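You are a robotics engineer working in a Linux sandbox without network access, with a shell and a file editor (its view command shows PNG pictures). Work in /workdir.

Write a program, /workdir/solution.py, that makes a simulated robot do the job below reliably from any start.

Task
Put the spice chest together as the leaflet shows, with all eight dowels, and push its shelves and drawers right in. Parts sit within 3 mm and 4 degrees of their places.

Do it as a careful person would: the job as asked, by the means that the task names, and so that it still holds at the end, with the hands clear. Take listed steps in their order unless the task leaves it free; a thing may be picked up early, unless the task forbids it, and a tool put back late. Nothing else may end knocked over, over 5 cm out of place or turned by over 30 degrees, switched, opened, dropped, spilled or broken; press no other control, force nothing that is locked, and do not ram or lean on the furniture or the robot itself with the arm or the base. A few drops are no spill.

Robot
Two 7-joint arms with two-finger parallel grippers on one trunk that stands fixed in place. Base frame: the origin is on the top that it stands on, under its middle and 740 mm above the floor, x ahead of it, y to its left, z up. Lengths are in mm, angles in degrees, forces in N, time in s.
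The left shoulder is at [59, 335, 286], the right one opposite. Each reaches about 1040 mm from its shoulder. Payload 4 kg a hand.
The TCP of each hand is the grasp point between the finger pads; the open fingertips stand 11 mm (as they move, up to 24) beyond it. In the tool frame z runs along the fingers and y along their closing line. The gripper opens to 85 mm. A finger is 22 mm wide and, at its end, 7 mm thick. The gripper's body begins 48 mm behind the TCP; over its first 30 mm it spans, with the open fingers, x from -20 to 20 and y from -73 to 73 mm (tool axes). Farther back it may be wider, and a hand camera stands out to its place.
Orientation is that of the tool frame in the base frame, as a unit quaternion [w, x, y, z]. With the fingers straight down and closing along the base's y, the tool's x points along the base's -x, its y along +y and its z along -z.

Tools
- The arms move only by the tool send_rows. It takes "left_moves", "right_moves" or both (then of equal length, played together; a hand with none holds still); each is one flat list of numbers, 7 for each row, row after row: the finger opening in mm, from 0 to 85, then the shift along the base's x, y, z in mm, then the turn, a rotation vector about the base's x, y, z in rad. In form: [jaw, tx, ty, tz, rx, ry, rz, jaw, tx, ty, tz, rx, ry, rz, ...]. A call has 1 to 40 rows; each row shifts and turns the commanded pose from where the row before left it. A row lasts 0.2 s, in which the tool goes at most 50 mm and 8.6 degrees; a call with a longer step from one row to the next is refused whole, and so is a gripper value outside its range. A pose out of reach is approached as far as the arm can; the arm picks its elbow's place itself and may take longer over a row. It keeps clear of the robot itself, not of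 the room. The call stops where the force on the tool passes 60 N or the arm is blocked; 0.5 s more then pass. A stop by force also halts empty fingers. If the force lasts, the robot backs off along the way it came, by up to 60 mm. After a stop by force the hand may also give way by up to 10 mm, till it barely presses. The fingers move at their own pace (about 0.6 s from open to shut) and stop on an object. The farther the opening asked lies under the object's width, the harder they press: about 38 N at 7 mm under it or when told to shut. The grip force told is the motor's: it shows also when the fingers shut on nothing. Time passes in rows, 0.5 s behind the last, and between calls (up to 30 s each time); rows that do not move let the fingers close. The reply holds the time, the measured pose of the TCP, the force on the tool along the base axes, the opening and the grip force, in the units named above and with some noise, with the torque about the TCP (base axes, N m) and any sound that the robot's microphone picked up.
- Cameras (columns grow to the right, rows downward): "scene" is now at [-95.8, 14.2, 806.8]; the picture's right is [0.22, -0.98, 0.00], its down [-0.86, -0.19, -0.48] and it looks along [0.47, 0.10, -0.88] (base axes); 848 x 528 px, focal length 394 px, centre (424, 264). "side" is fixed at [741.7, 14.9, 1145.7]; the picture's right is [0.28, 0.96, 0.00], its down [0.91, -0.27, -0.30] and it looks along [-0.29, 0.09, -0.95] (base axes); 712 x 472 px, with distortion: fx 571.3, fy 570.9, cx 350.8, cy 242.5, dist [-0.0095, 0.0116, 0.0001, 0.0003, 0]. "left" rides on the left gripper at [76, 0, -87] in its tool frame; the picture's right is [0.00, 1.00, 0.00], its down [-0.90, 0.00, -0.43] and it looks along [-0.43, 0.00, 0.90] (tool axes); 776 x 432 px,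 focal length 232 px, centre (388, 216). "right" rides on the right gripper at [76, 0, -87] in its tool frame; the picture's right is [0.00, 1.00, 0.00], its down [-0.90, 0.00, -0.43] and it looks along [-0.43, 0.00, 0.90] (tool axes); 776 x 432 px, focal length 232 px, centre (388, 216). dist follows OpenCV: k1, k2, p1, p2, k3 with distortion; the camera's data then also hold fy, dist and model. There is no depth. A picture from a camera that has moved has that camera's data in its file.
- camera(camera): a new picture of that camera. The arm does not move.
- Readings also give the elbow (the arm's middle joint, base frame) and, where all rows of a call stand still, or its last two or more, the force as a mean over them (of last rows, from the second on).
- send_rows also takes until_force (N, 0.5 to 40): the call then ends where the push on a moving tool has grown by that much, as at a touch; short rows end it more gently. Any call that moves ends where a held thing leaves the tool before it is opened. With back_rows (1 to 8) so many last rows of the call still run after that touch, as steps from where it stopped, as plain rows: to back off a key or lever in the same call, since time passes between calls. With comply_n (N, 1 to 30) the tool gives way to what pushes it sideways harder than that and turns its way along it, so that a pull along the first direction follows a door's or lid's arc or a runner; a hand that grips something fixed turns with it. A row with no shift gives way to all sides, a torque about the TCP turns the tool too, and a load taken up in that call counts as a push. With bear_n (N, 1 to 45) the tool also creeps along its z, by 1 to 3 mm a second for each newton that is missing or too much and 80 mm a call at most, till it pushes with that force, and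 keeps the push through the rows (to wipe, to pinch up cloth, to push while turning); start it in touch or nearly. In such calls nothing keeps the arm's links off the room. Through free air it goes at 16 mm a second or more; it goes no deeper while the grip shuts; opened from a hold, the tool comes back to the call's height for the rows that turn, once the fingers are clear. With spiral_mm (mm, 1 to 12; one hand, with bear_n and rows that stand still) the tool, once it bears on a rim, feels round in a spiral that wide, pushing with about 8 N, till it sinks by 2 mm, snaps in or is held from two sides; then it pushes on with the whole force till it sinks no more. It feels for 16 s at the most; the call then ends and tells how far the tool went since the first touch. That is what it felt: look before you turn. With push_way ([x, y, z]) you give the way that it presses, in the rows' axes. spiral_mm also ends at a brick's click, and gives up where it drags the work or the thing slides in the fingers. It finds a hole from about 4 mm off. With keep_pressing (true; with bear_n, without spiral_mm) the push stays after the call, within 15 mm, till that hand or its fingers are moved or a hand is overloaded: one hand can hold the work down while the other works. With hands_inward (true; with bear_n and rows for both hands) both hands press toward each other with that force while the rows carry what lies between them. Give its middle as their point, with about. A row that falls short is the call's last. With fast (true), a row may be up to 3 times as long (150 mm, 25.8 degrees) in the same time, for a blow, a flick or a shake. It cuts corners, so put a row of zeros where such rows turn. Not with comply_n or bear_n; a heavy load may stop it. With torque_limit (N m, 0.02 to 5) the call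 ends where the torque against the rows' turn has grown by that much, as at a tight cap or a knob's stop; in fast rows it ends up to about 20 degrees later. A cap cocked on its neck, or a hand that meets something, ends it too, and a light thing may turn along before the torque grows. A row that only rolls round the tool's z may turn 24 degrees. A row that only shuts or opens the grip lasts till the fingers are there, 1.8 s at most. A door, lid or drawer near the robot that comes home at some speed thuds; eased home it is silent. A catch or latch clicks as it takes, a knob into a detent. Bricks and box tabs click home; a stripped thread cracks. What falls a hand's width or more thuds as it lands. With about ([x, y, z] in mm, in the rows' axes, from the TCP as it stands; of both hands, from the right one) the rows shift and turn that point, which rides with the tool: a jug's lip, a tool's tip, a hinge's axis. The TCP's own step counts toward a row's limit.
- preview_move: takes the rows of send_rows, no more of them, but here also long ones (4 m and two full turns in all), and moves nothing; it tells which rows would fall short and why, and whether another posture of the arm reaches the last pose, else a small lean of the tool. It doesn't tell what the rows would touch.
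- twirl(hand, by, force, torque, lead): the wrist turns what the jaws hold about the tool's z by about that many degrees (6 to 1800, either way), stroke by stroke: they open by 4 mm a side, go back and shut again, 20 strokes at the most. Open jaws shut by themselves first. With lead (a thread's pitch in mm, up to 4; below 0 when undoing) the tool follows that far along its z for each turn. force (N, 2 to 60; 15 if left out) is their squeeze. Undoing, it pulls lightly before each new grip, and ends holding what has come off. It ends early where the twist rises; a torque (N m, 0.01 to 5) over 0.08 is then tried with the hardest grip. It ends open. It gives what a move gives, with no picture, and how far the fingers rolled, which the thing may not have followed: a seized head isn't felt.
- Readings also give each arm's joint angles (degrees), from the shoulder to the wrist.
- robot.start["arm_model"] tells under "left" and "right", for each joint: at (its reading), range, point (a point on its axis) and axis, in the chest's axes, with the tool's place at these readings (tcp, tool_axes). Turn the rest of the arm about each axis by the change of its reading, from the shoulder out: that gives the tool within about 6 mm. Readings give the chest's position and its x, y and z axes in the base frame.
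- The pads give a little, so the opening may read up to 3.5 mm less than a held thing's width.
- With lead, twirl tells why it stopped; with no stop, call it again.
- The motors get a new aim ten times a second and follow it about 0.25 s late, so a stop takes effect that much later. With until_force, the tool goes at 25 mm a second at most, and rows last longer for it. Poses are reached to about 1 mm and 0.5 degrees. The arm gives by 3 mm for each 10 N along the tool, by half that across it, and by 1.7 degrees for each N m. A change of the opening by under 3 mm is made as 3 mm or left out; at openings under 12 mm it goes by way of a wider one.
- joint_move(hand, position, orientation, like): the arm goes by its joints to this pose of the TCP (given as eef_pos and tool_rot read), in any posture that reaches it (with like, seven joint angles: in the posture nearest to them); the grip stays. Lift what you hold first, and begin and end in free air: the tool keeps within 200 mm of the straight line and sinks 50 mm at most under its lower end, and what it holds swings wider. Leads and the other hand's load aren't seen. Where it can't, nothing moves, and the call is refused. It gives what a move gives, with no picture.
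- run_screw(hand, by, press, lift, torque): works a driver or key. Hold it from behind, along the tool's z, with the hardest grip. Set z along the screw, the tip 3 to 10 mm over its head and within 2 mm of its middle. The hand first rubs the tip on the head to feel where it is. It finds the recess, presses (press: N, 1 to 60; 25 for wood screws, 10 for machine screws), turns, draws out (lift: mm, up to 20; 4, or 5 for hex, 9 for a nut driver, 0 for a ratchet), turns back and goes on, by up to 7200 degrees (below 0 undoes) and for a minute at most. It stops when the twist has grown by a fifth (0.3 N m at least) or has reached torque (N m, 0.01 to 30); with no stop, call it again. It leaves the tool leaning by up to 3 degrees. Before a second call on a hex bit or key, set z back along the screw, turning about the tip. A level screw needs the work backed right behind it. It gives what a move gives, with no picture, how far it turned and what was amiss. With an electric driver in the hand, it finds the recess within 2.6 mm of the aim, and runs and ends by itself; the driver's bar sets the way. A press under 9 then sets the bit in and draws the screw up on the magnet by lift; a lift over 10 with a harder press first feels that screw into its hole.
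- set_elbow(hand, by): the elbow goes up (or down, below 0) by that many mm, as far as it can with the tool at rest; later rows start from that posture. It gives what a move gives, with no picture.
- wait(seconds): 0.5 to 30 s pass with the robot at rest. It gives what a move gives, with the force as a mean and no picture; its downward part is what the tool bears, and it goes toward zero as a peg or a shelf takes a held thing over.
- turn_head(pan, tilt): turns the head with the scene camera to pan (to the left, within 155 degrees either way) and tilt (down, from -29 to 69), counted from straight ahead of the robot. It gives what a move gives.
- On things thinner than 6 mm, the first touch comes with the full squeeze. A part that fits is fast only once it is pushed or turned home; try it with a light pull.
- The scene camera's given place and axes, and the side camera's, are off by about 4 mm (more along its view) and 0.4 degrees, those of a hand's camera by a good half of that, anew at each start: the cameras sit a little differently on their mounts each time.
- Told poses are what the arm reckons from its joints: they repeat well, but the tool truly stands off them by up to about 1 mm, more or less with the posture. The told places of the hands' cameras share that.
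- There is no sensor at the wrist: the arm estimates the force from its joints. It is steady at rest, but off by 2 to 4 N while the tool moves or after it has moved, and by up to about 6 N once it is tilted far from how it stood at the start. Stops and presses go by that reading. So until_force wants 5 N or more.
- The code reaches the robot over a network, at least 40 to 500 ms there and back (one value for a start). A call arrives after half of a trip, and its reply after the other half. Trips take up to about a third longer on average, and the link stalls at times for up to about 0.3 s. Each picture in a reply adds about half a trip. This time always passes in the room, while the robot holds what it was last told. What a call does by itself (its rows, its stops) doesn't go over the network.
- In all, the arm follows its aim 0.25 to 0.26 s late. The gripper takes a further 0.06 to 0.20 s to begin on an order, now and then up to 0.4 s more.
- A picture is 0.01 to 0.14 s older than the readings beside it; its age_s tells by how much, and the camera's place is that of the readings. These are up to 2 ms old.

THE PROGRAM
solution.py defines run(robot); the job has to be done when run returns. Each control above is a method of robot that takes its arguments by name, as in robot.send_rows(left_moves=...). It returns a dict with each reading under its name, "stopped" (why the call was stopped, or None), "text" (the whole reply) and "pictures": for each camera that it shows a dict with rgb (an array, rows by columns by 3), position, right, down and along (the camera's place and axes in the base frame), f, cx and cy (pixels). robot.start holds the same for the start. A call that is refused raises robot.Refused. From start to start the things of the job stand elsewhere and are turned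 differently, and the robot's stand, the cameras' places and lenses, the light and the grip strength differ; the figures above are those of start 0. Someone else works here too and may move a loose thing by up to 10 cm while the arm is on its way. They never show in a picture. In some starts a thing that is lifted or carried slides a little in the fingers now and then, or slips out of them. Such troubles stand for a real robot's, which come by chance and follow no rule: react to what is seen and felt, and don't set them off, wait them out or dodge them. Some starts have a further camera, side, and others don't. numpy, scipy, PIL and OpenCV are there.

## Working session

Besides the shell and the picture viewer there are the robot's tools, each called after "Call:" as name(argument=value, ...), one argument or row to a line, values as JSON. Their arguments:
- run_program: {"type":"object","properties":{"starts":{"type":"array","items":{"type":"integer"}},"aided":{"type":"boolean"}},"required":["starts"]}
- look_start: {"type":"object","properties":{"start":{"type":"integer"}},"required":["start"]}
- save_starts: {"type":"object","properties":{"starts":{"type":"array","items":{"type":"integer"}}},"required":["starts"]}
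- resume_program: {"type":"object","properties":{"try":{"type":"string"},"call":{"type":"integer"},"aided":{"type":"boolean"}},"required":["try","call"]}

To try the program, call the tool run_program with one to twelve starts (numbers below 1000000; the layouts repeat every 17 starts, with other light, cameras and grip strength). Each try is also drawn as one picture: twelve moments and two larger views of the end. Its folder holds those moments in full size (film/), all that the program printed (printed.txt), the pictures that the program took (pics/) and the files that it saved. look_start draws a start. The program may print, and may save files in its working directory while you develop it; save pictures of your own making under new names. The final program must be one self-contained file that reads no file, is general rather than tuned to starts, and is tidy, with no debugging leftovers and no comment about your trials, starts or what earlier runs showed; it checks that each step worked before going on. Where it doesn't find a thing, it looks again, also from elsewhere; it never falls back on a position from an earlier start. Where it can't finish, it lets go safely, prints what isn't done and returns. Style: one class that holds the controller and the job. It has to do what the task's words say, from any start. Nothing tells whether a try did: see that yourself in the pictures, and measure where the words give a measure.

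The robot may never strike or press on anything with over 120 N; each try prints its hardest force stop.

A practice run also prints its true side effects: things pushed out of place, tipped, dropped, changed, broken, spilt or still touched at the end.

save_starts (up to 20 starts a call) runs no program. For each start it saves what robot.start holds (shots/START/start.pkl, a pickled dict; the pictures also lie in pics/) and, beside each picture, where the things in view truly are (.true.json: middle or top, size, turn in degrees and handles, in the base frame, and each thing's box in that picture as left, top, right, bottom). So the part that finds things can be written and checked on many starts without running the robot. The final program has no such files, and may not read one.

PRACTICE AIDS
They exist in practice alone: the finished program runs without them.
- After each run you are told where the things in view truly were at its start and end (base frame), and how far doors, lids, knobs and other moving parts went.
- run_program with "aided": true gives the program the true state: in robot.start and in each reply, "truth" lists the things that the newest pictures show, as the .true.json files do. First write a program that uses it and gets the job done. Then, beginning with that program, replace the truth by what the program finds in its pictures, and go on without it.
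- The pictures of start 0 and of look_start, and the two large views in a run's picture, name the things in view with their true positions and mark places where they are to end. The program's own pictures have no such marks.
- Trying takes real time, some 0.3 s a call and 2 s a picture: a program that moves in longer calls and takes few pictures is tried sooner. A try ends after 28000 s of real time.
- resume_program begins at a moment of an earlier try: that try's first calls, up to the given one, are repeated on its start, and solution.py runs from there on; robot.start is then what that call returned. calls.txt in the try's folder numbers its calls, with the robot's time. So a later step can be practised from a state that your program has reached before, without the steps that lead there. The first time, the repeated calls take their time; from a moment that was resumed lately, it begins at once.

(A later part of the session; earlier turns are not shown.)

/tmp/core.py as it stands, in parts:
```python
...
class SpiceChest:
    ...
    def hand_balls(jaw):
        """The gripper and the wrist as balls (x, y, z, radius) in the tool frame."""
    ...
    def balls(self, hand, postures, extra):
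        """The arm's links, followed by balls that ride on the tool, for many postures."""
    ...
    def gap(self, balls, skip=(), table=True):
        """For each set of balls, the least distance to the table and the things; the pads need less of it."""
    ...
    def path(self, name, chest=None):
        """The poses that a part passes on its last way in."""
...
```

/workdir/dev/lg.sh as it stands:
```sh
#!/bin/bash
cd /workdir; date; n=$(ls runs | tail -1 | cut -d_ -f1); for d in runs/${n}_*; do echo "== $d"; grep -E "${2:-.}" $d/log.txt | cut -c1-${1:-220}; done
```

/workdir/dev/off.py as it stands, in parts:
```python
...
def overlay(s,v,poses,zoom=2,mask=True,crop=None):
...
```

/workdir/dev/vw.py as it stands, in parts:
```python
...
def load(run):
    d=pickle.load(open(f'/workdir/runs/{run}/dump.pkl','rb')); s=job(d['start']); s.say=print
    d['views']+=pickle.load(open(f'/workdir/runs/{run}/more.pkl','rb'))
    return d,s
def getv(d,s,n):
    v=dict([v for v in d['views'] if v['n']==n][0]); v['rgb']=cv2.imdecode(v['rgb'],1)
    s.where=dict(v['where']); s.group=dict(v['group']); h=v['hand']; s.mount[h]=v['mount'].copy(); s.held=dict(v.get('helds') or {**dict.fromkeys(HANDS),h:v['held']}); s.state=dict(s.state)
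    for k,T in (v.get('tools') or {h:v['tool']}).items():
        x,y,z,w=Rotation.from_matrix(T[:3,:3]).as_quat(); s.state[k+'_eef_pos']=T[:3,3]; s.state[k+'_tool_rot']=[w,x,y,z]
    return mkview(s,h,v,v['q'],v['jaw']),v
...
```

Call:
run_program(
  starts=[77,78,79,80,81,82,83,84,92,86],
  aided=true,
)

```text
start 77: the program ran to its end; ended at 1117 s after 800 calls; force stops 0; side effects: none; picture: runs/035_start77/film.png
truly, at the start (base frame, mm): chest plinth middle [410.0, 107.0, 13.0], turned 34.0 degrees; chest side middle [257.0, -67.0, 82.0], turned 54.0 degrees; chest side middle [299.0, -8.0, 82.0], turned -126.0 degrees; chest back middle [66.0, -64.0, 82.0], turned 37.0 degrees; chest shelf middle [138.0, -160.0, 62.0], turned 37.0 degrees; chest shelf middle [103.0, -113.0, 62.0], turned 37.0 degrees; fluted dowel middle [348.0, -225.0, 26.0], turned 29.0 degrees; fluted dowel middle [379.0, -207.0, 26.0], turned 29.0 degrees; fluted dowel middle [410.0, -189.0, 26.0], turned 29.0 degrees; fluted dowel middle [442.0, -172.0, 26.0], turned 29.0 degrees; fluted dowel middle [326.0, -186.0, 26.0], turned 29.0 degrees; fluted dowel middle [358.0, -169.0, 26.0], turned 29.0 degrees; fluted dowel middle [389.0, -151.0, 26.0], turned 29.0 degrees; fluted dowel middle [420.0, -134.0, 26.0], turned 29.0 degrees; chest top middle [675.0, 368.0, 27.0], turned 37.0 degrees; spice drawer middle [776.0, 218.0, 21.0], turned -31.0 degrees
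truly, at the end (base frame, mm): chest plinth middle [363.0, 126.0, 13.0], turned 42.0 degrees; chest side middle [310.0, 80.0, 100.0], turned 42.0 degrees; chest side middle [414.0, 174.0, 100.0], turned -138.0 degrees; chest back middle [328.0, 166.0, 100.0], turned 42.0 degrees; chest shelf middle [366.0, 123.0, 74.0], turned -138.0 degrees; chest shelf middle [366.0, 123.0, 126.0], turned -138.0 degrees; fluted dowel middle [396.0, 193.0, 28.0], turned 33.0 degrees; fluted dowel middle [438.0, 147.0, 28.0], turned 99.0 degrees; fluted dowel middle [293.0, 99.0, 28.0], turned 78.0 degrees; fluted dowel middle [334.0, 53.0, 28.0], turned 72.0 degrees; fluted dowel middle [438.0, 147.0, 169.0], turned 87.0 degrees; fluted dowel middle [293.0, 100.0, 169.0], turned 27.0 degrees; fluted dowel middle [334.0, 53.0, 169.0], turned 87.0 degrees; fluted dowel middle [397.0, 193.0, 169.0], turned 29.0 degrees; chest top middle [363.0, 127.0, 201.0], turned 42.0 degrees; spice drawer middle [373.0, 116.0, 47.0], turned 43.0 degrees
ALL DONE

start 78: the program ran to its end; ended at 1324 s after 816 calls; force stops 0; side effects: none; picture: runs/035_start78/film.png
truly, at the start (base frame, mm): chest plinth middle [435.0, 93.0, 13.0], turned 40.0 degrees; chest side middle [229.0, -8.0, 82.0], turned 50.0 degrees; chest side middle [275.0, 47.0, 82.0], turned -130.0 degrees; chest back middle [116.0, -203.0, 82.0], turned 70.0 degrees; chest shelf middle [229.0, -243.0, 62.0], turned 70.0 degrees; chest shelf middle [175.0, -224.0, 62.0], turned 70.0 degrees; fluted dowel middle [355.0, -195.0, 26.0], turned 34.0 degrees; fluted dowel middle [385.0, -175.0, 26.0], turned 34.0 degrees; fluted dowel middle [415.0, -155.0, 26.0], turned 34.0 degrees; fluted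 dowel middle [444.0, -134.0, 26.0], turned 34.0 degrees; fluted dowel middle [330.0, -159.0, 26.0], turned 34.0 degrees; fluted dowel middle [360.0, -139.0, 26.0], turned 34.0 degrees; fluted dowel middle [390.0, -118.0, 26.0], turned 34.0 degrees; fluted dowel middle [420.0, -98.0, 26.0], turned 34.0 degrees; chest top middle [701.0, 416.0, 27.0], turned 49.0 degrees; spice drawer middle [835.0, 285.0, 21.0], turned 18.0 degrees
truly, at the end (base frame, mm): chest plinth middle [592.0, 253.0, 13.0], turned -49.0 degrees; chest side middle [547.0, 307.0, 100.0], turned -49.0 degrees; chest side middle [639.0, 201.0, 100.0], turned 132.0 degrees; chest back middle [632.0, 288.0, 100.0], turned 131.0 degrees; chest shelf middle [589.0, 251.0, 74.0], turned 131.0 degrees; chest shelf middle [589.0, 251.0, 126.0], turned -49.0 degrees; chest top middle [593.0, 253.0, 201.0], turned -49.0 degrees; spice drawer middle [582.0, 244.0, 47.0], turned -48.0 degrees; spice drawer middle [582.0, 244.0, 99.0], turned -48.0 degrees; spice drawer middle [581.0, 243.0, 151.0], turned -48.0 degrees; spice chest leaflet middle [481.0, 504.0, 133.0], turned 45.0 degrees
ALL DONE

start 79: the program ran to its end; ended at 1323 s after 812 calls; force stops 0; side effects: none; picture: runs/035_start79/film.png
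truly, at the start (base frame, mm): chest plinth middle [494.0, -247.0, 13.0], turned 71.0 degrees; chest side middle [290.0, -370.0, 82.0], turned 109.0 degrees; chest side middle [267.0, -302.0, 82.0], turned -71.0 degrees; chest back middle [297.0, -545.0, 82.0], turned 102.0 degrees; chest shelf middle [415.0, -521.0, 62.0], turned 102.0 degrees; chest shelf middle [358.0, -533.0, 62.0], turned 102.0 degrees; fluted dowel middle [573.0, -512.0, 26.0], turned 93.0 degrees; fluted dowel middle [571.0, -476.0, 26.0], turned 93.0 degrees; fluted dowel middle [569.0, -440.0, 26.0], turned 93.0 degrees; fluted dowel middle [567.0, -404.0, 26.0], turned 93.0 degrees; fluted dowel middle [530.0, -514.0, 26.0], turned 93.0 degrees; fluted dowel middle [527.0, -478.0, 26.0], turned 93.0 degrees; fluted dowel middle [525.0, -442.0, 26.0], turned 93.0 degrees; fluted dowel middle [523.0, -406.0, 26.0], turned 93.0 degrees; chest top middle [427.0, 157.0, 27.0], turned 98.0 degrees; spice drawer middle [591.0, 110.0, 21.0], turned 96.0 degrees
truly, at the end (base frame, mm): chest plinth middle [494.0, -248.0, 13.0], turned -11.0 degrees; chest side middle [425.0, -233.0, 100.0], turned -11.0 degrees; chest side middle [563.0, -259.0, 100.0], turned 170.0 degrees; chest back middle [503.0, -195.0, 100.0], turned 169.0 degrees; chest shelf middle [493.0, -252.0, 74.0], turned 169.0 degrees; chest shelf middle [492.0, -251.0, 126.0], turned -11.0 degrees; chest top middle [494.0, -247.0, 201.0], turned -11.0 degrees; spice drawer middle [491.0, -262.0, 47.0], turned -9.0 degrees; spice drawer middle [491.0, -261.0, 99.0], turned -9.0 degrees; spice drawer middle [491.0, -260.0, 151.0], turned -10.0 degrees; panel rack middle [358.0, -533.0, 14.0], turned 102.0 degrees; side rack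 middle [278.0, -336.0, 15.0], turned 109.0 degrees; dowel block middle [547.0, -459.0, 10.0], turned 93.0 degrees
ALL DONE

start 80: the program ran to its end; ended at 1247 s after 596 calls; force stops 0; side effects: none; picture: runs/035_start80/film.png
truly, at the start (base frame, mm): chest plinth middle [409.0, 112.0, 13.0], turned 38.0 degrees; chest side middle [265.0, -58.0, 82.0], turned 33.0 degrees; chest side middle [325.0, -18.0, 82.0], turned -147.0 degrees; chest back middle [79.0, -107.0, 82.0], turned 38.0 degrees; chest shelf middle [153.0, -202.0, 62.0], turned 38.0 degrees; chest shelf middle [117.0, -156.0, 62.0], turned 38.0 degrees; fluted dowel middle [372.0, -192.0, 26.0], turned 37.0 degrees; fluted dowel middle [400.0, -170.0, 26.0], turned 37.0 degrees; fluted dowel middle [429.0, -149.0, 26.0], turned 37.0 degrees; fluted dowel middle [457.0, -127.0, 26.0], turned 37.0 degrees; fluted dowel middle [345.0, -157.0, 26.0], turned 37.0 degrees; fluted dowel middle [374.0, -136.0, 26.0], turned 37.0 degrees; fluted dowel middle [402.0, -114.0, 26.0], turned 37.0 degrees; fluted dowel middle [431.0, -92.0, 26.0], turned 37.0 degrees; chest top middle [755.0, 425.0, 27.0], turned -116.0 degrees; spice drawer middle [826.0, 254.0, 21.0], turned -136.0 degrees
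truly, at the end (base frame, mm): chest plinth middle [180.0, 202.0, 13.0], turned 76.0 degrees; chest side middle [161.0, 134.0, 100.0], turned 76.0 degrees; chest side middle [195.0, 270.0, 100.0], turned -104.0 degrees; chest back middle [128.0, 215.0, 100.0], turned -104.0 degrees; chest shelf middle [184.0, 200.0, 74.0], turned -104.0 degrees; chest shelf middle [184.0, 200.0, 126.0], turned -104.0 degrees; fluted dowel middle [196.0, 125.0, 28.0], turned -180.0 degrees; fluted dowel middle [231.0, 261.0, 28.0], turned 76.0 degrees; fluted dowel middle [170.0, 276.0, 28.0], turned 132.0 degrees; fluted dowel middle [136.0, 140.0, 28.0], turned 46.0 degrees; fluted dowel middle [196.0, 125.0, 169.0], turned 46.0 degrees; fluted dowel middle [343.0, -120.0, 4.0], turned 99.0 degrees; fluted dowel middle [136.0, 141.0, 169.0], turned 106.0 degrees; fluted dowel middle [230.0, 261.0, 169.0], turned 31.0 degrees; chest top middle [755.0, 425.0, 27.0], turned -116.0 degrees; spice drawer middle [826.0, 254.0, 21.0], turned -136.0 degrees
GAVE UP dowel 2 of the side right no dowel is left that a hand can get at

start 81: the program ran to its end; ended at 1264 s after 828 calls; force stops 0; side effects: none; picture: runs/035_start81/film.png
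truly, at the start (base frame, mm): chest plinth middle [504.0, -18.0, 13.0], turned 39.0 degrees; chest side middle [302.0, 50.0, 82.0], turned 30.0 degrees; chest side middle [364.0, 86.0, 82.0], turned -150.0 degrees; chest back middle [91.0, -59.0, 82.0], turned 70.0 degrees; chest shelf middle [203.0, -101.0, 62.0], turned 70.0 degrees; chest shelf middle [149.0, -81.0, 62.0], turned 70.0 degrees; fluted dowel middle [306.0, -209.0, 26.0], turned 54.0 degrees; fluted dowel middle [327.0, -180.0, 26.0], turned 54.0 degrees; fluted dowel middle [348.0, -151.0, 26.0], turned 54.0 degrees; fluted dowel middle [369.0, -122.0, 26.0], turned 54.0 degrees; fluted dowel middle [270.0, -184.0, 26.0], turned 54.0 degrees; fluted dowel middle [291.0, -154.0, 26.0], turned 54.0 degrees; fluted dowel middle [312.0, -125.0, 26.0], turned 54.0 degrees; fluted dowel middle [334.0, -96.0, 26.0], turned 54.0 degrees; chest top middle [756.0, 406.0, 27.0], turned -142.0 degrees; spice drawer middle [851.0, 260.0, 21.0], turned 65.0 degrees
truly, at the end (base frame, mm): chest plinth middle [523.0, 11.0, 13.0], turned -13.0 degrees; chest side middle [455.0, 28.0, 100.0], turned -13.0 degrees; chest side middle [592.0, -4.0, 100.0], turned 167.0 degrees; chest back middle [535.0, 62.0, 100.0], turned 167.0 degrees; chest shelf middle [522.0, 7.0, 74.0], turned -13.0 degrees; chest shelf middle [522.0, 7.0, 126.0], turned -13.0 degrees; fluted dowel middle [447.0, -7.0, 28.0], turned 17.0 degrees; fluted dowel middle [461.0, 53.0, 28.0], turned 32.0 degrees; fluted dowel middle [583.0, -39.0, 28.0], turned 43.0 degrees; fluted dowel middle [597.0, 22.0, 28.0], turned 20.0 degrees; fluted dowel middle [447.0, -7.0, 169.0], turned 107.0 degrees; fluted dowel middle [461.0, 53.0, 169.0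], turned 76.0 degrees; fluted dowel middle [584.0, -39.0, 169.0], turned 92.0 degrees; fluted dowel middle [598.0, 22.0, 169.0], turned 121.0 degrees; chest top middle [523.0, 12.0, 201.0], turned -13.0 degrees; spice drawer middle [520.0, -2.0, 47.0], turned -12.0 degrees
ALL DONE

start 82: the program ran to its end; ended at 1269 s after 835 calls; force stops 0; side effects: none; picture: runs/035_start82/film.png
truly, at the start (base frame, mm): chest plinth middle [441.0, 73.0, 13.0], turned -47.0 degrees; chest side middle [232.0, -42.0, 82.0], turned 53.0 degrees; chest side middle [275.0, 16.0, 82.0], turned -127.0 degrees; chest back middle [159.0, -169.0, 82.0], turned 36.0 degrees; chest shelf middle [231.0, -266.0, 62.0], turned 36.0 degrees; chest shelf middle [196.0, -219.0, 62.0], turned 36.0 degrees; fluted dowel middle [428.0, -208.0, 26.0], turned 57.0 degrees; fluted dowel middle [448.0, -178.0, 26.0], turned 57.0 degrees; fluted dowel middle [467.0, -148.0, 26.0], turned 57.0 degrees; fluted dowel middle [487.0, -118.0, 26.0], turned 57.0 degrees; fluted dowel middle [391.0, -184.0, 26.0], turned 57.0 degrees; fluted dowel middle [411.0, -154.0, 26.0], turned 57.0 degrees; fluted dowel middle [431.0, -124.0, 26.0], turned 57.0 degrees; fluted dowel middle [451.0, -94.0, 26.0], turned 57.0 degrees; chest top middle [656.0, 371.0, 27.0], turned 144.0 degrees; spice drawer middle [817.0, 248.0, 21.0], turned 53.0 degrees
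truly, at the end (base frame, mm): chest plinth middle [451.0, 47.0, 13.0], turned 33.0 degrees; chest side middle [391.0, 11.0, 100.0], turned 32.0 degrees; chest side middle [509.0, 87.0, 100.0], turned -147.0 degrees; chest back middle [422.0, 92.0, 100.0], turned 33.0 degrees; chest shelf middle [453.0, 44.0, 74.0], turned -147.0 degrees; chest shelf middle [453.0, 44.0, 126.0], turned -147.0 degrees; fluted dowel middle [411.0, -20.0, 28.0], turned 153.0 degrees; fluted dowel middle [378.0, 33.0, 28.0], turned -177.0 degrees; fluted dowel middle [529.0, 56.0, 28.0], turned 134.0 degrees; fluted dowel middle [495.0, 108.0, 27.0], turned 167.0 degrees; fluted dowel middle [411.0, -20.0, 169.0], turned 47.0 degrees; fluted dowel middle [378.0, 33.0, 170.0], turned 47.0 degrees; fluted dowel middle [529.0, 57.0, 169.0], turned 93.0 degrees; fluted dowel middle [495.0, 108.0, 169.0], turned 93.0 degrees; chest top middle [451.0, 48.0, 201.0], turned 33.0 degrees; spice drawer middle [458.0, 36.0, 47.0], turned 33.0 degrees
ALL DONE

start 83: the program ran to its end; ended at 1427 s after 828 calls; force stops 0; side effects: none; picture: runs/035_start83/film.png
truly, at the start (base frame, mm): chest plinth middle [488.0, 68.0, 13.0], turned 132.0 degrees; chest side middle [244.0, 3.0, 82.0], turned 13.0 degrees; chest side middle [314.0, 19.0, 82.0], turned -167.0 degrees; chest back middle [87.0, -58.0, 82.0], turned 48.0 degrees; chest shelf middle [177.0, -138.0, 62.0], turned 48.0 degrees; chest shelf middle [133.0, -99.0, 62.0], turned 48.0 degrees; fluted dowel middle [366.0, -209.0, 26.0], turned 62.0 degrees; fluted dowel middle [383.0, -177.0, 26.0], turned 62.0 degrees; fluted dowel middle [400.0, -146.0, 26.0], turned 62.0 degrees; fluted dowel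 middle [417.0, -114.0, 26.0], turned 62.0 degrees; fluted dowel middle [327.0, -188.0, 26.0], turned 62.0 degrees; fluted dowel middle [344.0, -156.0, 26.0], turned 62.0 degrees; fluted dowel middle [362.0, -125.0, 26.0], turned 62.0 degrees; fluted dowel middle [379.0, -93.0, 26.0], turned 62.0 degrees; chest top middle [732.0, 453.0, 27.0], turned -122.0 degrees; spice drawer middle [829.0, 273.0, 21.0], turned -124.0 degrees
truly, at the end (base frame, mm): chest plinth middle [479.0, 67.0, 13.0], turned -3.0 degrees; chest side middle [408.0, 72.0, 100.0], turned -3.0 degrees; chest side middle [549.0, 65.0, 100.0], turned 177.0 degrees; chest back middle [481.0, 120.0, 100.0], turned 177.0 degrees; chest shelf middle [479.0, 63.0, 74.0], turned -3.0 degrees; chest shelf middle [478.0, 63.0, 126.0], turned -3.0 degrees; chest top middle [479.0, 68.0, 201.0], turned -3.0 degrees; spice drawer middle [478.0, 54.0, 47.0], turned -2.0 degrees; spice drawer middle [478.0, 55.0, 99.0], turned -3.0 degrees; spice drawer middle [477.0, 55.0, 151.0], turned -3.0 degrees; spice chest leaflet middle [373.0, 478.0, 133.0], turned 31.0 degrees
ALL DONE

start 84: the program ran to its end; ended at 3486 s after 3733 calls; force stops 0; side effects: chest drawer green is still touched; picture: runs/035_start84/film.png
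truly, at the start (base frame, mm): chest plinth middle [445.0, 107.0, 13.0], turned 140.0 degrees; chest side middle [246.0, 17.0, 82.0], turned 25.0 degrees; chest side middle [311.0, 48.0, 82.0], turned -155.0 degrees; chest back middle [174.0, -183.0, 82.0], turned 39.0 degrees; chest shelf middle [250.0, -276.0, 62.0], turned 39.0 degrees; chest shelf middle [213.0, -231.0, 62.0], turned 39.0 degrees; fluted dowel middle [373.0, -172.0, 26.0], turned 47.0 degrees; fluted dowel middle [397.0, -145.0, 26.0], turned 47.0 degrees; fluted dowel middle [422.0, -119.0, 26.0], turned 47.0 degrees; fluted dowel middle [446.0, -93.0, 26.0], turned 47.0 degrees; fluted dowel middle [341.0, -142.0, 26.0], turned 47.0 degrees; fluted dowel middle [365.0, -116.0, 26.0], turned 47.0 degrees; fluted dowel middle [389.0, -89.0, 26.0], turned 47.0 degrees; fluted dowel middle [414.0, -63.0, 26.0], turned 47.0 degrees; chest top middle [668.0, 407.0, 27.0], turned 47.0 degrees; spice drawer middle [808.0, 329.0, 21.0], turned 127.0 degrees
truly, at the end (base frame, mm): chest plinth middle [496.0, 47.0, 13.0], turned -3.0 degrees; chest side middle [426.0, 51.0, 100.0], turned -3.0 degrees; chest side middle [566.0, 44.0, 100.0], turned 178.0 degrees; chest back middle [498.0, 99.0, 100.0], turned 177.0 degrees; chest shelf middle [496.0, 42.0, 74.0], turned -3.0 degrees; chest shelf middle [496.0, 42.0, 126.0], turned -3.0 degrees; fluted dowel middle [424.0, 15.0, 27.0], turned -92.0 degrees; fluted dowel middle [427.0, 77.0, 28.0], turned -78.0 degrees; fluted dowel middle [564.0, 8.0, 28.0], turned -37.0 degrees; fluted dowel middle [567.0, 70.0, 28.0], turned -104.0 degrees; fluted dowel middle [424.0, 15.0, 169.0], turned 73.0 degrees; fluted dowel middle [427.0, 77.0, 169.0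], turned 57.0 degrees; fluted dowel middle [565.0, 8.0, 169.0], turned 42.0 degrees; fluted dowel middle [567.0, 70.0, 169.0], turned 117.0 degrees; chest top middle [496.0, 47.0, 201.0], turned -3.0 degrees; spice drawer middle [495.0, 33.0, 47.0], turned -2.0 degrees
FAILED RecursionError('maximum recursion depth exceeded')

start 92: the program ran to its end; ended at 1511 s after 875 calls; force stops 0; side effects: none; picture: runs/035_start92/film.png
truly, at the start (base frame, mm): chest plinth middle [496.0, -261.0, 13.0], turned -19.0 degrees; chest side middle [297.0, -328.0, 82.0], turned 114.0 degrees; chest side middle [268.0, -262.0, 82.0], turned -66.0 degrees; chest back middle [248.0, -579.0, 82.0], turned 97.0 degrees; chest shelf middle [367.0, -565.0, 62.0], turned 97.0 degrees; chest shelf middle [309.0, -572.0, 62.0], turned 97.0 degrees; fluted dowel middle [510.0, -528.0, 26.0], turned 71.0 degrees; fluted dowel middle [521.0, -494.0, 26.0], turned 71.0 degrees; fluted dowel middle [533.0, -460.0, 26.0], turned 71.0 degrees; fluted dowel middle [545.0, -426.0, 26.0], turned 71.0 degrees; fluted dowel middle [468.0, -514.0, 26.0], turned 71.0 degrees; fluted dowel middle [480.0, -480.0, 26.0], turned 71.0 degrees; fluted dowel middle [492.0, -446.0, 26.0], turned 71.0 degrees; fluted dowel middle [503.0, -412.0, 26.0], turned 71.0 degrees; chest top middle [413.0, 208.0, 27.0], turned 86.0 degrees; spice drawer middle [595.0, 219.0, 21.0], turned 70.0 degrees
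truly, at the end (base frame, mm): chest plinth middle [407.0, 38.0, 13.0], turned 4.0 degrees; chest side middle [337.0, 33.0, 100.0], turned 4.0 degrees; chest side middle [477.0, 44.0, 100.0], turned -175.0 degrees; chest back middle [403.0, 90.0, 100.0], turned -176.0 degrees; chest shelf middle [407.0, 33.0, 74.0], turned 4.0 degrees; chest shelf middle [407.0, 33.0, 126.0], turned 4.0 degrees; fluted dowel middle [340.0, -3.0, 28.0], turned 95.0 degrees; fluted dowel middle [335.0, 59.0, 28.0], turned 154.0 degrees; fluted dowel middle [480.0, 8.0, 28.0], turned 83.0 degrees; fluted dowel middle [475.0, 70.0, 28.0], turned 106.0 degrees; fluted dowel middle [340.0, -2.0, 169.0], turned 155.0 degrees; fluted dowel middle [480.0, 8.0, 169.0], turned 82.0 degrees; fluted dowel middle [335.0, 59.0, 169.0], turned 82.0 degrees; fluted dowel middle [475.0, 70.0, 169.0], turned 80.0 degrees; chest top middle [407.0, 38.0, 201.0], turned 4.0 degrees; spice drawer middle [408.0, 24.0, 47.0], turned 5.0 degrees
ALL DONE

start 86: the program ran to its end; ended at 1062 s after 770 calls; force stops 0; side effects: none; picture: runs/035_start86/film.png
truly, at the start (base frame, mm): chest plinth middle [413.0, 121.0, 13.0], turned 66.0 degrees; chest side middle [265.0, -74.0, 82.0], turned 40.0 degrees; chest side middle [320.0, -27.0, 82.0], turned -140.0 degrees; chest back middle [131.0, -182.0, 82.0], turned 44.0 degrees; chest shelf middle [214.0, -268.0, 62.0], turned 44.0 degrees; chest shelf middle [174.0, -226.0, 62.0], turned 44.0 degrees; fluted dowel middle [423.0, -183.0, 26.0], turned 53.0 degrees; fluted dowel middle [445.0, -154.0, 26.0], turned 53.0 degrees; fluted dowel middle [467.0, -125.0, 26.0], turned 53.0 degrees; fluted dowel middle [488.0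, -96.0, 26.0], turned 53.0 degrees; fluted dowel middle [388.0, -156.0, 26.0], turned 53.0 degrees; fluted dowel middle [410.0, -127.0, 26.0], turned 53.0 degrees; fluted dowel middle [431.0, -99.0, 26.0], turned 53.0 degrees; fluted dowel middle [453.0, -70.0, 26.0], turned 53.0 degrees; chest top middle [684.0, 416.0, 27.0], turned 61.0 degrees; spice drawer middle [786.0, 210.0, 21.0], turned -57.0 degrees
truly, at the end (base frame, mm): chest plinth middle [323.0, 151.0, 13.0], turned 66.0 degrees; chest side middle [294.0, 88.0, 100.0], turned 66.0 degrees; chest side middle [351.0, 216.0, 100.0], turned -114.0 degrees; chest back middle [275.0, 172.0, 100.0], turned 66.0 degrees; chest shelf middle [327.0, 150.0, 74.0], turned -114.0 degrees; chest shelf middle [328.0, 150.0, 126.0], turned -114.0 degrees; chest top middle [323.0, 151.0, 201.0], turned 66.0 degrees; spice drawer middle [336.0, 145.0, 47.0], turned 65.0 degrees; spice drawer middle [336.0, 145.0, 99.0], turned 65.0 degrees; spice drawer middle [336.0, 145.0, 151.0], turned 65.0 degrees; spice chest leaflet middle [467.0, 506.0, 133.0], turned 45.0 degrees
ALL DONE
```

```bash
cd /workdir && dev/lg.sh 130 'MISHAP|STOP|LOST|GAVE|MOVED|Error' 
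```

```text
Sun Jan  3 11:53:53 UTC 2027
== runs/035_start77
171@271 LOST joint_move stopped (left hand): the held thing left the tool; the commanded pose is now the measured one [('left', ar
171@271 MISHAP the dowel 0 has slipped out of the fingers
== runs/035_start78
== runs/035_start79
== runs/035_start80
447@743 LOST joint_move stopped (right hand): the held thing left the tool; the commanded pose is now the measured one [('left', a
447@743 MISHAP the dowel 3 has slipped out of the fingers
535@900    MOVED drawer red [  4.42   3.79   0.    -0.    -0.   -90.73]
587@998 MISHAP no dowel is left that a hand can get at
588@998 MISHAP no dowel is left that a hand can get at
589@998 MISHAP no dowel is left that a hand can get at
590@998 MISHAP no dowel is left that a hand can get at
591@998 MISHAP no dowel is left that a hand can get at
592@998 MISHAP no dowel is left that a hand can get at
593@998 MISHAP no dowel is left that a hand can get at
594@998 MISHAP no dowel is left that a hand can get at
594@998 GAVE UP dowel 2 of the side right no dowel is left that a hand can get at
== runs/035_start81
710@1073 LOST send_rows stopped in row 5 (left hand): the held thing left the tool; the commanded pose is now the measured one [('
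710@1073 MISHAP the drawer yellow has slipped out of the fingers
== runs/035_start82
352@554 LOST send_rows None [('left', array([370., 418., 380.])), ('right', array([ 231., -266.,  145.]))] []
352@554 MISHAP the shelf 0 has slipped out of the fingers
355@556 STOP joint_move stopped (right hand): the held thing left the tool; the commanded pose is now the measured one []
355@556 MISHAP the right arm was stopped: stopped (right hand): the held thing left the tool; the commanded pose is now the measur
== runs/035_start83
648@1086 MISHAP the drawer yellow is not where it was
== runs/035_start84
650@879 STOP send_rows None ['right hand out of reach, approached as far as the arm can: row 3 (row 3: the arm would meet the othe
650@879 MISHAP the right hand was stopped: out of reach
655@893 STOP send_rows None ['right hand out of reach, approached as far as the arm can: row 3 (row 3: the arm would meet the othe
655@893 MISHAP the right hand was stopped: out of reach
660@908 STOP send_rows None ['right hand out of reach, approached as far as the arm can: row 3 (row 3: the arm would meet the othe
660@908 MISHAP the right hand was stopped: out of reach
665@922 STOP send_rows None ['right hand out of reach, approached as far as the arm can: row 3 (row 3: the arm would meet the othe
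665@922 MISHAP the right hand was stopped: out of reach
670@937 STOP send_rows None ['right hand out of reach, approached as far as the arm can: row 3 (row 3: the arm would meet the othe
670@937 MISHAP the right hand was stopped: out of reach
RecursionError: maximum recursion depth exceeded
== runs/035_start86
586@798 MISHAP the top is not where it was
== runs/035_start92
354@666 LOST send_rows stopped in row 3 (right hand): the held thing left the tool; the commanded pose is now the measured one [('
354@666 MISHAP the shelf 0 has slipped out of the fingers
371@695 LOST joint_move stopped (right hand): the held thing left the tool; the commanded pose is now the measured one [('left', a
371@695 MISHAP the shelf 0 has slipped out of the fingers
398@742 STOP send_rows stopped in row 1 (right hand): the arm was blocked; the commanded pose is now the measured one ['the right 
398@742 MISHAP the right hand was stopped: stopped in row 1 (right hand): the arm was blocked; the commanded pose is now the measu
```

```bash
cd /workdir; awk -F@ '$1>=630 && $1<=690' runs/035_start84/log.txt | tr -s ' ' | grep -vE "truth|sight|register|refine|hue" | cut -c1-260 | head -34; echo; tail -22 runs/035_start84/log.txt | cut -c1-150 | head -8
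```

```text
634@848 5.8/1 5.8/6 5.9/12 5.9/16 5.9/20 6.0/26 6.0/32 6.0/37 6.0/41 5.8/0 side [-0.1 0.5] [ 0. -0.]
634@848 stands out -0.7732921922539049
635@848 MARK the top
636@848 seek ['drawer red'] [1.66 1.07 1.34 0.88]
636@848 review drawer red 0.65 258 merit 1.66
636@848 take drawer yellow left cost 7.0 6
648@872 watch right 15.8 [160. 55. 180. 330.] 0.7806983074324564
650@879 STOP send_rows None ['right hand out of reach, approached as far as the arm can: row 3 (row 3: the arm would meet the other arm; short by 19.0 mm and 0.0 degrees)']
650@879 MISHAP the right hand was stopped: out of reach
650@879 MARK mishap 650
651@879 seek ['drawer red'] [1.47 1.09 0.86 1.01]
651@879 review drawer red 0.63 122 merit 1.47
653@886 watch right 15.7 [160. 55. 180. 330.] 0.7806983074324564
655@893 STOP send_rows None ['right hand out of reach, approached as far as the arm can: row 3 (row 3: the arm would meet the other arm; short by 16.0 mm and 0.0 degrees)']
655@893 MISHAP the right hand was stopped: out of reach
655@893 MARK mishap 655
656@893 seek ['drawer red'] [1.48 1.15 0.84 0.94]
656@893 review drawer red 0.63 123 merit 1.48
658@901 watch right 15.5 [160. 55. 180. 330.] 0.7806983074324564
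660@908 STOP send_rows None ['right hand out of reach, approached as far as the arm can: row 3 (row 3: the arm would meet the other arm; short by 16.0 mm and 0.0 degrees)']
660@908 MISHAP the right hand was stopped: out of reach
660@908 MARK mishap 660
661@908 seek ['drawer red'] [1.48 1.07 0.84 1.04]
661@908 review drawer red 0.63 123 merit 1.48
663@915 watch right 15.4 [160. 55. 180. 330.] 0.7806983074324564
665@922 STOP send_rows None ['right hand out of reach, approached as far as the arm can: row 3 (row 3: the arm would meet the other arm; short by 16.0 mm and 0.0 degrees)']
665@922 MISHAP the right hand was stopped: out of reach
665@922 MARK mishap 665
666@922 seek ['drawer red'] [1.48 1.07 0.85 0.94]
666@922 review drawer red 0.63 123 merit 1.48
668@930 watch right 15.5 [160. 55. 180. 330.] 0.7806983074324564
670@937 STOP send_rows None ['right hand out of reach, approached as far as the arm can: row 3 (row 3: the arm would meet the other arm; short by 16.0 mm and 0.0 degrees)']
670@937 MISHAP the right hand was stopped: out of reach
670@937 MARK mishap 670

    try: ok=super().call(control,**k)
            ~~~~~~~~~~~~^^^^^^^^^^^^^
  File "solution.py", line 825, in call
    self.state = getattr(self.robot, control)(**arguments)
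                 ~~~~~~~~~~~~~~~~~~~~~~~~~~~~^^^^^^^^^^^^^
    ~~~~~~~~~^^^^^^^^^^^^^^^^^^^^^^^^^^^^^^^^^^^^^^^^^^^^^^^^^^^^^^^^^^^^^^^^^^^^^^^^^^^^^^^^^^^^
```

```bash
cd /workdir && awk -F@ '$1>=436 && $1<=590' runs/035_start80/log.txt | tr -s ' ' | grep -E "take|LOST|seek|fetch|refine dowel 3|MARK d|sites" | cut -c1-220 | head -30; echo; awk -F@ '$1>=345 && $1<=410' runs/035_start92/log.txt | tr -s ' ' | grep -vE "truth|register|MARK" | cut -c1-230
```

```text
436@723 take dowel 3 right cost 10.1 8
438@730 refine dowel 3 1.00 20 [-0.2 -0.02 -0.06 -0.02 -0.08 0. ]
440@733 refine dowel 3 1.00 20 [ 0.02 -0.26 -0.12 0.05 0.02 0. ]
447@743 LOST joint_move stopped (right hand): the held thing left the tool; the commanded pose is now the measured one [('left', array([369., 419., 380.])), ('right', array([368., -99., 176.]))] ['heard: thud']
455@752 refine dowel 3 0.61 61 [ 0.94 0.7 -0.07 -0.53 0.77 -0.05]
455@752 seek ['dowel 3'] [1.6 1.01 0.28 0.26]
455@752 seek ['dowel 3'] [1.32 0.87 1.38 0.91]
455@752 seek ['dowel 3'] [0.96 0.58 1.36 0.76]
455@752 seek ['dowel 3'] [1.04 0.63 1. 0.87]
455@752 seek ['dowel 3'] [1. 0.62 0.77 0.76]
455@752 seek ['dowel 3'] [0.74 0.73 1.01 1.04]
455@752 fetch dowel 3 inf
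455@752 take dowel 1 right cost 9.2 8
494@826 MARK dowel 1 of the side left
495@826 fetch dowel 3 inf
495@826 take dowel 5 right cost 9.2 8
534@900 MARK dowel 2 of the side left
535@900 seek ['drawer red'] [1.11 0.62 1.2 0.98]
544@917 fetch dowel 3 inf
544@917 take dowel 7 right cost 10.2 8
586@998 MARK dowel 1 of the side right
587@998 fetch dowel 3 inf
588@998 fetch dowel 3 inf
589@998 fetch dowel 3 inf
590@998 fetch dowel 3 inf

348@655 sight shelf 0 right 0.90 186 [ 0.35 -0.21 0.44 0.02]
348@655 refine shelf 0 1.00 76 [-0.54 0.46 0.08 0.02 -0.06 0.03]
350@658 sight shelf 0 right 0.94 249 [-0.29 0.19 0.32 -0.04]
350@658 refine shelf 0 1.00 92 [-0.25 -0.15 0. 0.04 0.01 -0.24]
354@666 LOST send_rows stopped in row 3 (right hand): the held thing left the tool; the commanded pose is now the measured one [('left', array([369., 419., 380.])), ('right', array([ 366., -565., 145.]))] []
354@666 MISHAP the shelf 0 has slipped out of the fingers
362@678 sight shelfrack right 0.87 287 [ 0.23 -0.05 0.42 -0.05]
362@678 refine shelf 0 0.91 175 [ 6.67 0.21 0.06 -0.36 0.65 -0.08]
362@678 take shelf 0 right cost 15.2 8
364@684 sight shelf 0 right 0.93 181 [ 0.15 -0.19 0.62 0.13]
364@684 refine shelf 0 1.00 78 [ 0.22 -0.12 0.13 0.27 -0.03 0.26]
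366@687 sight shelf 0 right 0.93 246 [ 0.05 0.23 0.64 -0.02]
366@687 refine shelf 0 1.00 92 [-0.29 0.1 -0.04 -0.01 -0.03 -0.23]
371@695 LOST joint_move stopped (right hand): the held thing left the tool; the commanded pose is now the measured one [('left', array([369., 419., 380.])), ('right', array([ 366., -558., 145.]))] []
371@695 MISHAP the shelf 0 has slipped out of the fingers
379@707 sight shelfrack right 0.83 314 [-0.19 0. 0.08 -0.15]
379@707 refine shelf 0 0.92 187 [20.31 -0.04 0.52 0.13 -0.55 1.12]
379@707 take shelf 0 right cost 14.7 8
381@714 sight shelf 0 right 0.92 205 [-0.38 -0.21 0.29 0.03]
381@714 refine shelf 0 0.93 56 [-0.29 -0.07 0.03 -0.01 0.06 -0.05]
383@718 sight shelf 0 right 0.95 190 [ 0.15 0.19 0.25 -0. ]
383@718 refine shelf 0 0.93 56 [-0.02 -0.14 -0.01 -0.01 0.02 -0.03]
389@727 REFUSED [-36.1 10.5 -2.3 102.7 1.1 66.3 130.4] [-14.11 69.93 4.28 109.07 -70.06 93.91 90.38]
392@734 watch left 11.5 [ 80. 25. 90. 330.] 0.9076641303548436
395@739 HELD off shelf 0 [-0.5 0.4 6.6] yaw 0 tilt 0
397@739 sight plinth right 0.95 229 [-0.08 -0.4 -0.12 0.05]
397@739 grip q 0.89 213 [-0.73 0. 4.6 0. -0.13 0. ]
398@742 STOP send_rows stopped in row 1 (right hand): the arm was blocked; the commanded pose is now the measured one ['the right wrist leant on something, up to 16 N', 'stops so far: 1']
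398@742 MISHAP the right hand was stopped: stopped in row 1 (right hand): the arm was blocked; the commanded pose is now the measured one
403@750 watch left 10.9 [ 80. 25. 90. 330.] 0.9083012196435662
406@754 HELD off shelf 0 [ 1. -0.1 1.5] yaw 0 tilt 0
408@754 sight plinth right 0.93 229 [-0.04 0.31 -0.22 0.05]
408@754 grip q 0.90 211 [ 0.27 -0. 0.09 -0. -0.1 0. ]
```

```bash
cd /workdir && awk -F@ '$1>=671 && $1<=700' runs/035_start84/log.txt | tr -s ' ' | grep -vE "truth|sight|register|refine|hue|seek|review" | cut -c1-200 | head -9; cat > /tmp/c92.py <<'EOF'
import sys; sys.path.insert(0,'/workdir/dev')
from vw import *
d,s=load('035_start92'); V,v=getv(d,s,396)
for l in d['log']:
    if 389<=l['n']<=425 and l['h']=='right':
        B=s.balls('right',l['q'][None],s.hand_balls(8))[0]
        r={}
        for k in s.where:
            if k=='shelf 0': continue
            g=s.gap(B[:,None],[x for x in s.where if x!=k],False); 
            if g.min()<30: r[k]=(round(float(g.min()),1),int(g.argmin()))
        print(l['n'],l['tool'][:3,3],l['q'],l['F'],r,'table',(B[:,2]-B[:,3]).min().round(1),(B[:,2]-B[:,3]).argmin(),len(B))
ims=[]
for n in (396,):
    V,v=getv(d,s,n); ims.append(overlay(s,V,{},2,False))
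V,v=getv(d,s,397); im=overlay(s,V,{},2,False)
cv2.imwrite('/tmp/m.png',np.vstack([cv2.resize(ims[0],(1272,792)),cv2.resize(im,(1272,708))]))
EOF
python3 /tmp/c92.py
```

```text
673@944 watch right 15.5 [160. 55. 90. 330.] 0.7806983074324563
675@949 MARK drawer yellow brought
676@949 HELD off drawer yellow [-413.7 -295.6 172.1] yaw 40 tilt 0
678@949 grip q 0.72 418 [-0.08 0.41 0.82 0.05 0.15 0.1 ]
683@954 HELD off drawer yellow [-386.4 -321.8 164.4] yaw 36 tilt 0
685@954 grip q 0.72 412 [-0.07 -0.11 0.17 -0.06 -0.02 0.02]
689@969 HELD off drawer yellow [-385.1 -299.4 162. ] yaw 40 tilt 0
691@969 grip q 0.72 355 [-0.16 0.07 1.24 0. -1.5 -0. ]
691@969 corners [12.58 12.95] lag -0.4 splay -0.3 [ 0.23 12.77 -0.52 1.29 0.12 0.18] [ 4.2 -1.6 -3.5]
392 [ 420.3 -139.9   74.5] [-15.9  75.7   1.9 105.4 -69.2  91.1  91.9] [1.8 6.6 4.3] {'block': (12.5, 16), 'dowel 1': (22.6, 16), 'dowel 3': (4.2, 16), 'dowel 5': (4.5, 16), 'dowel 7': (18.4, 98)} table 9.5 38 107
398 [ 426.2 -139.    74.8] [-14.6  75.4   1.9 101.7 -67.3  92.3  88.3] [0.7 5.7 3.8] {'block': (9.7, 16), 'dowel 1': (23.6, 16), 'dowel 3': (-2.2, 16), 'dowel 5': (-8.8, 16), 'dowel 7': (2.7, 98)} table 10.8 38 107
401 [ 426.2 -139.6  195.6] [-14.8  58.3   1.8 109.7 -67.2  95.5  79.9] [-0.6  6.7  3.8] {} table 131.9 38 107
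403 [ 421.5 -144.8   74.4] [-16.   75.6   2.5 105.1 -68.9  91.8  91.3] [1.1 4.8 3.5] {'block': (12.2, 16), 'dowel 1': (19.1, 16), 'dowel 3': (2.1, 16), 'dowel 5': (4.5, 16), 'dowel 7': (18.2, 98)} table 10.3 46 107
409 [ 427.2 -138.1   75.1] [-14.1  75.6   2.1 100.9 -67.2  93.   87.5] [1.9 4.7 5. ] {'block': (8.3, 16), 'dowel 1': (24.7, 16), 'dowel 3': (-2.8, 16), 'dowel 5': (-11.6, 16), 'dowel 7': (-0.6, 98)} table 10.8 46 107
410 [ 426.9 -138.    75.5] [-14.2  75.6   2.1 101.  -67.2  93.   87.6] [1.8 4.5 4.9] {'block': (8.3, 16), 'dowel 1': (24.1, 16), 'dowel 3': (-3.1, 16), 'dowel 5': (-11.4, 16), 'dowel 7': (-0.2, 98)} table 10.9 46 107
411 [ 427.2 -138.6   75.4] [-14.2  75.6   2.1 100.9 -67.1  93.   87.6] [1.3 4.9 5.2] {'block': (8.3, 16), 'dowel 1': (24.0, 16), 'dowel 3': (-3.2, 16), 'dowel 5': (-11.6, 16), 'dowel 7': (-0.6, 98)} table 10.8 38 107
412 [ 427.5 -138.3   75.3] [-14.2  75.6   2.1 100.9 -67.2  93.   87.5] [1.3 4.7 5.4] {'block': (8.3, 16), 'dowel 1': (24.0, 16), 'dowel 3': (-3.2, 16), 'dowel 5': (-11.6, 16), 'dowel 7': (-0.6, 98)} table 10.8 46 107
416 [ 427.2 -135.4   74.9] [-14.   75.6   1.9 101.1 -67.5  92.7  87.6] [1.6 4.4 4.8] {'block': (8.3, 16), 'dowel 1': (26.4, 16), 'dowel 3': (-1.4, 16), 'dowel 5': (-11.2, 16), 'dowel 7': (-0.1, 98)} table 10.6 46 107
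418 [ 419.1 -116.3   74.7] [-13.6  75.7   0.7 106.9 -72.   89.7  92.7] [1.9 5.8 4.2] {'block': (17.4, 16), 'dowel 3': (20.2, 16), 'dowel 5': (10.5, 16), 'dowel 7': (17.2, 16)} table 10.3 38 107
422 [416.8 -86.8  74.7] [-11.   75.8  -1.5 108.3 -75.1  87.4  93.7] [1.2 6.1 3. ] {'block': (24.5, 16), 'dowel 5': (25.8, 16), 'dowel 7': (20.7, 16)} table 10.7 38 107
423 [416.8 -87.   74.7] [-11.1  75.8  -1.5 108.3 -75.1  87.4  93.7] [0.8 5.9 4. ] {'block': (24.4, 16), 'dowel 5': (25.5, 16), 'dowel 7': (20.6, 16)} table 10.7 38 107
424 [ 420.3 -132.2   74.8] [-15.5  75.5   1.1 106.2 -70.1  90.1  92. ] [1.1 6.7 4.7] {'block': (15.6, 16), 'dowel 3': (10.2, 16), 'dowel 5': (7.1, 16), 'dowel 7': (20.7, 98)} table 10.7 38 107
```

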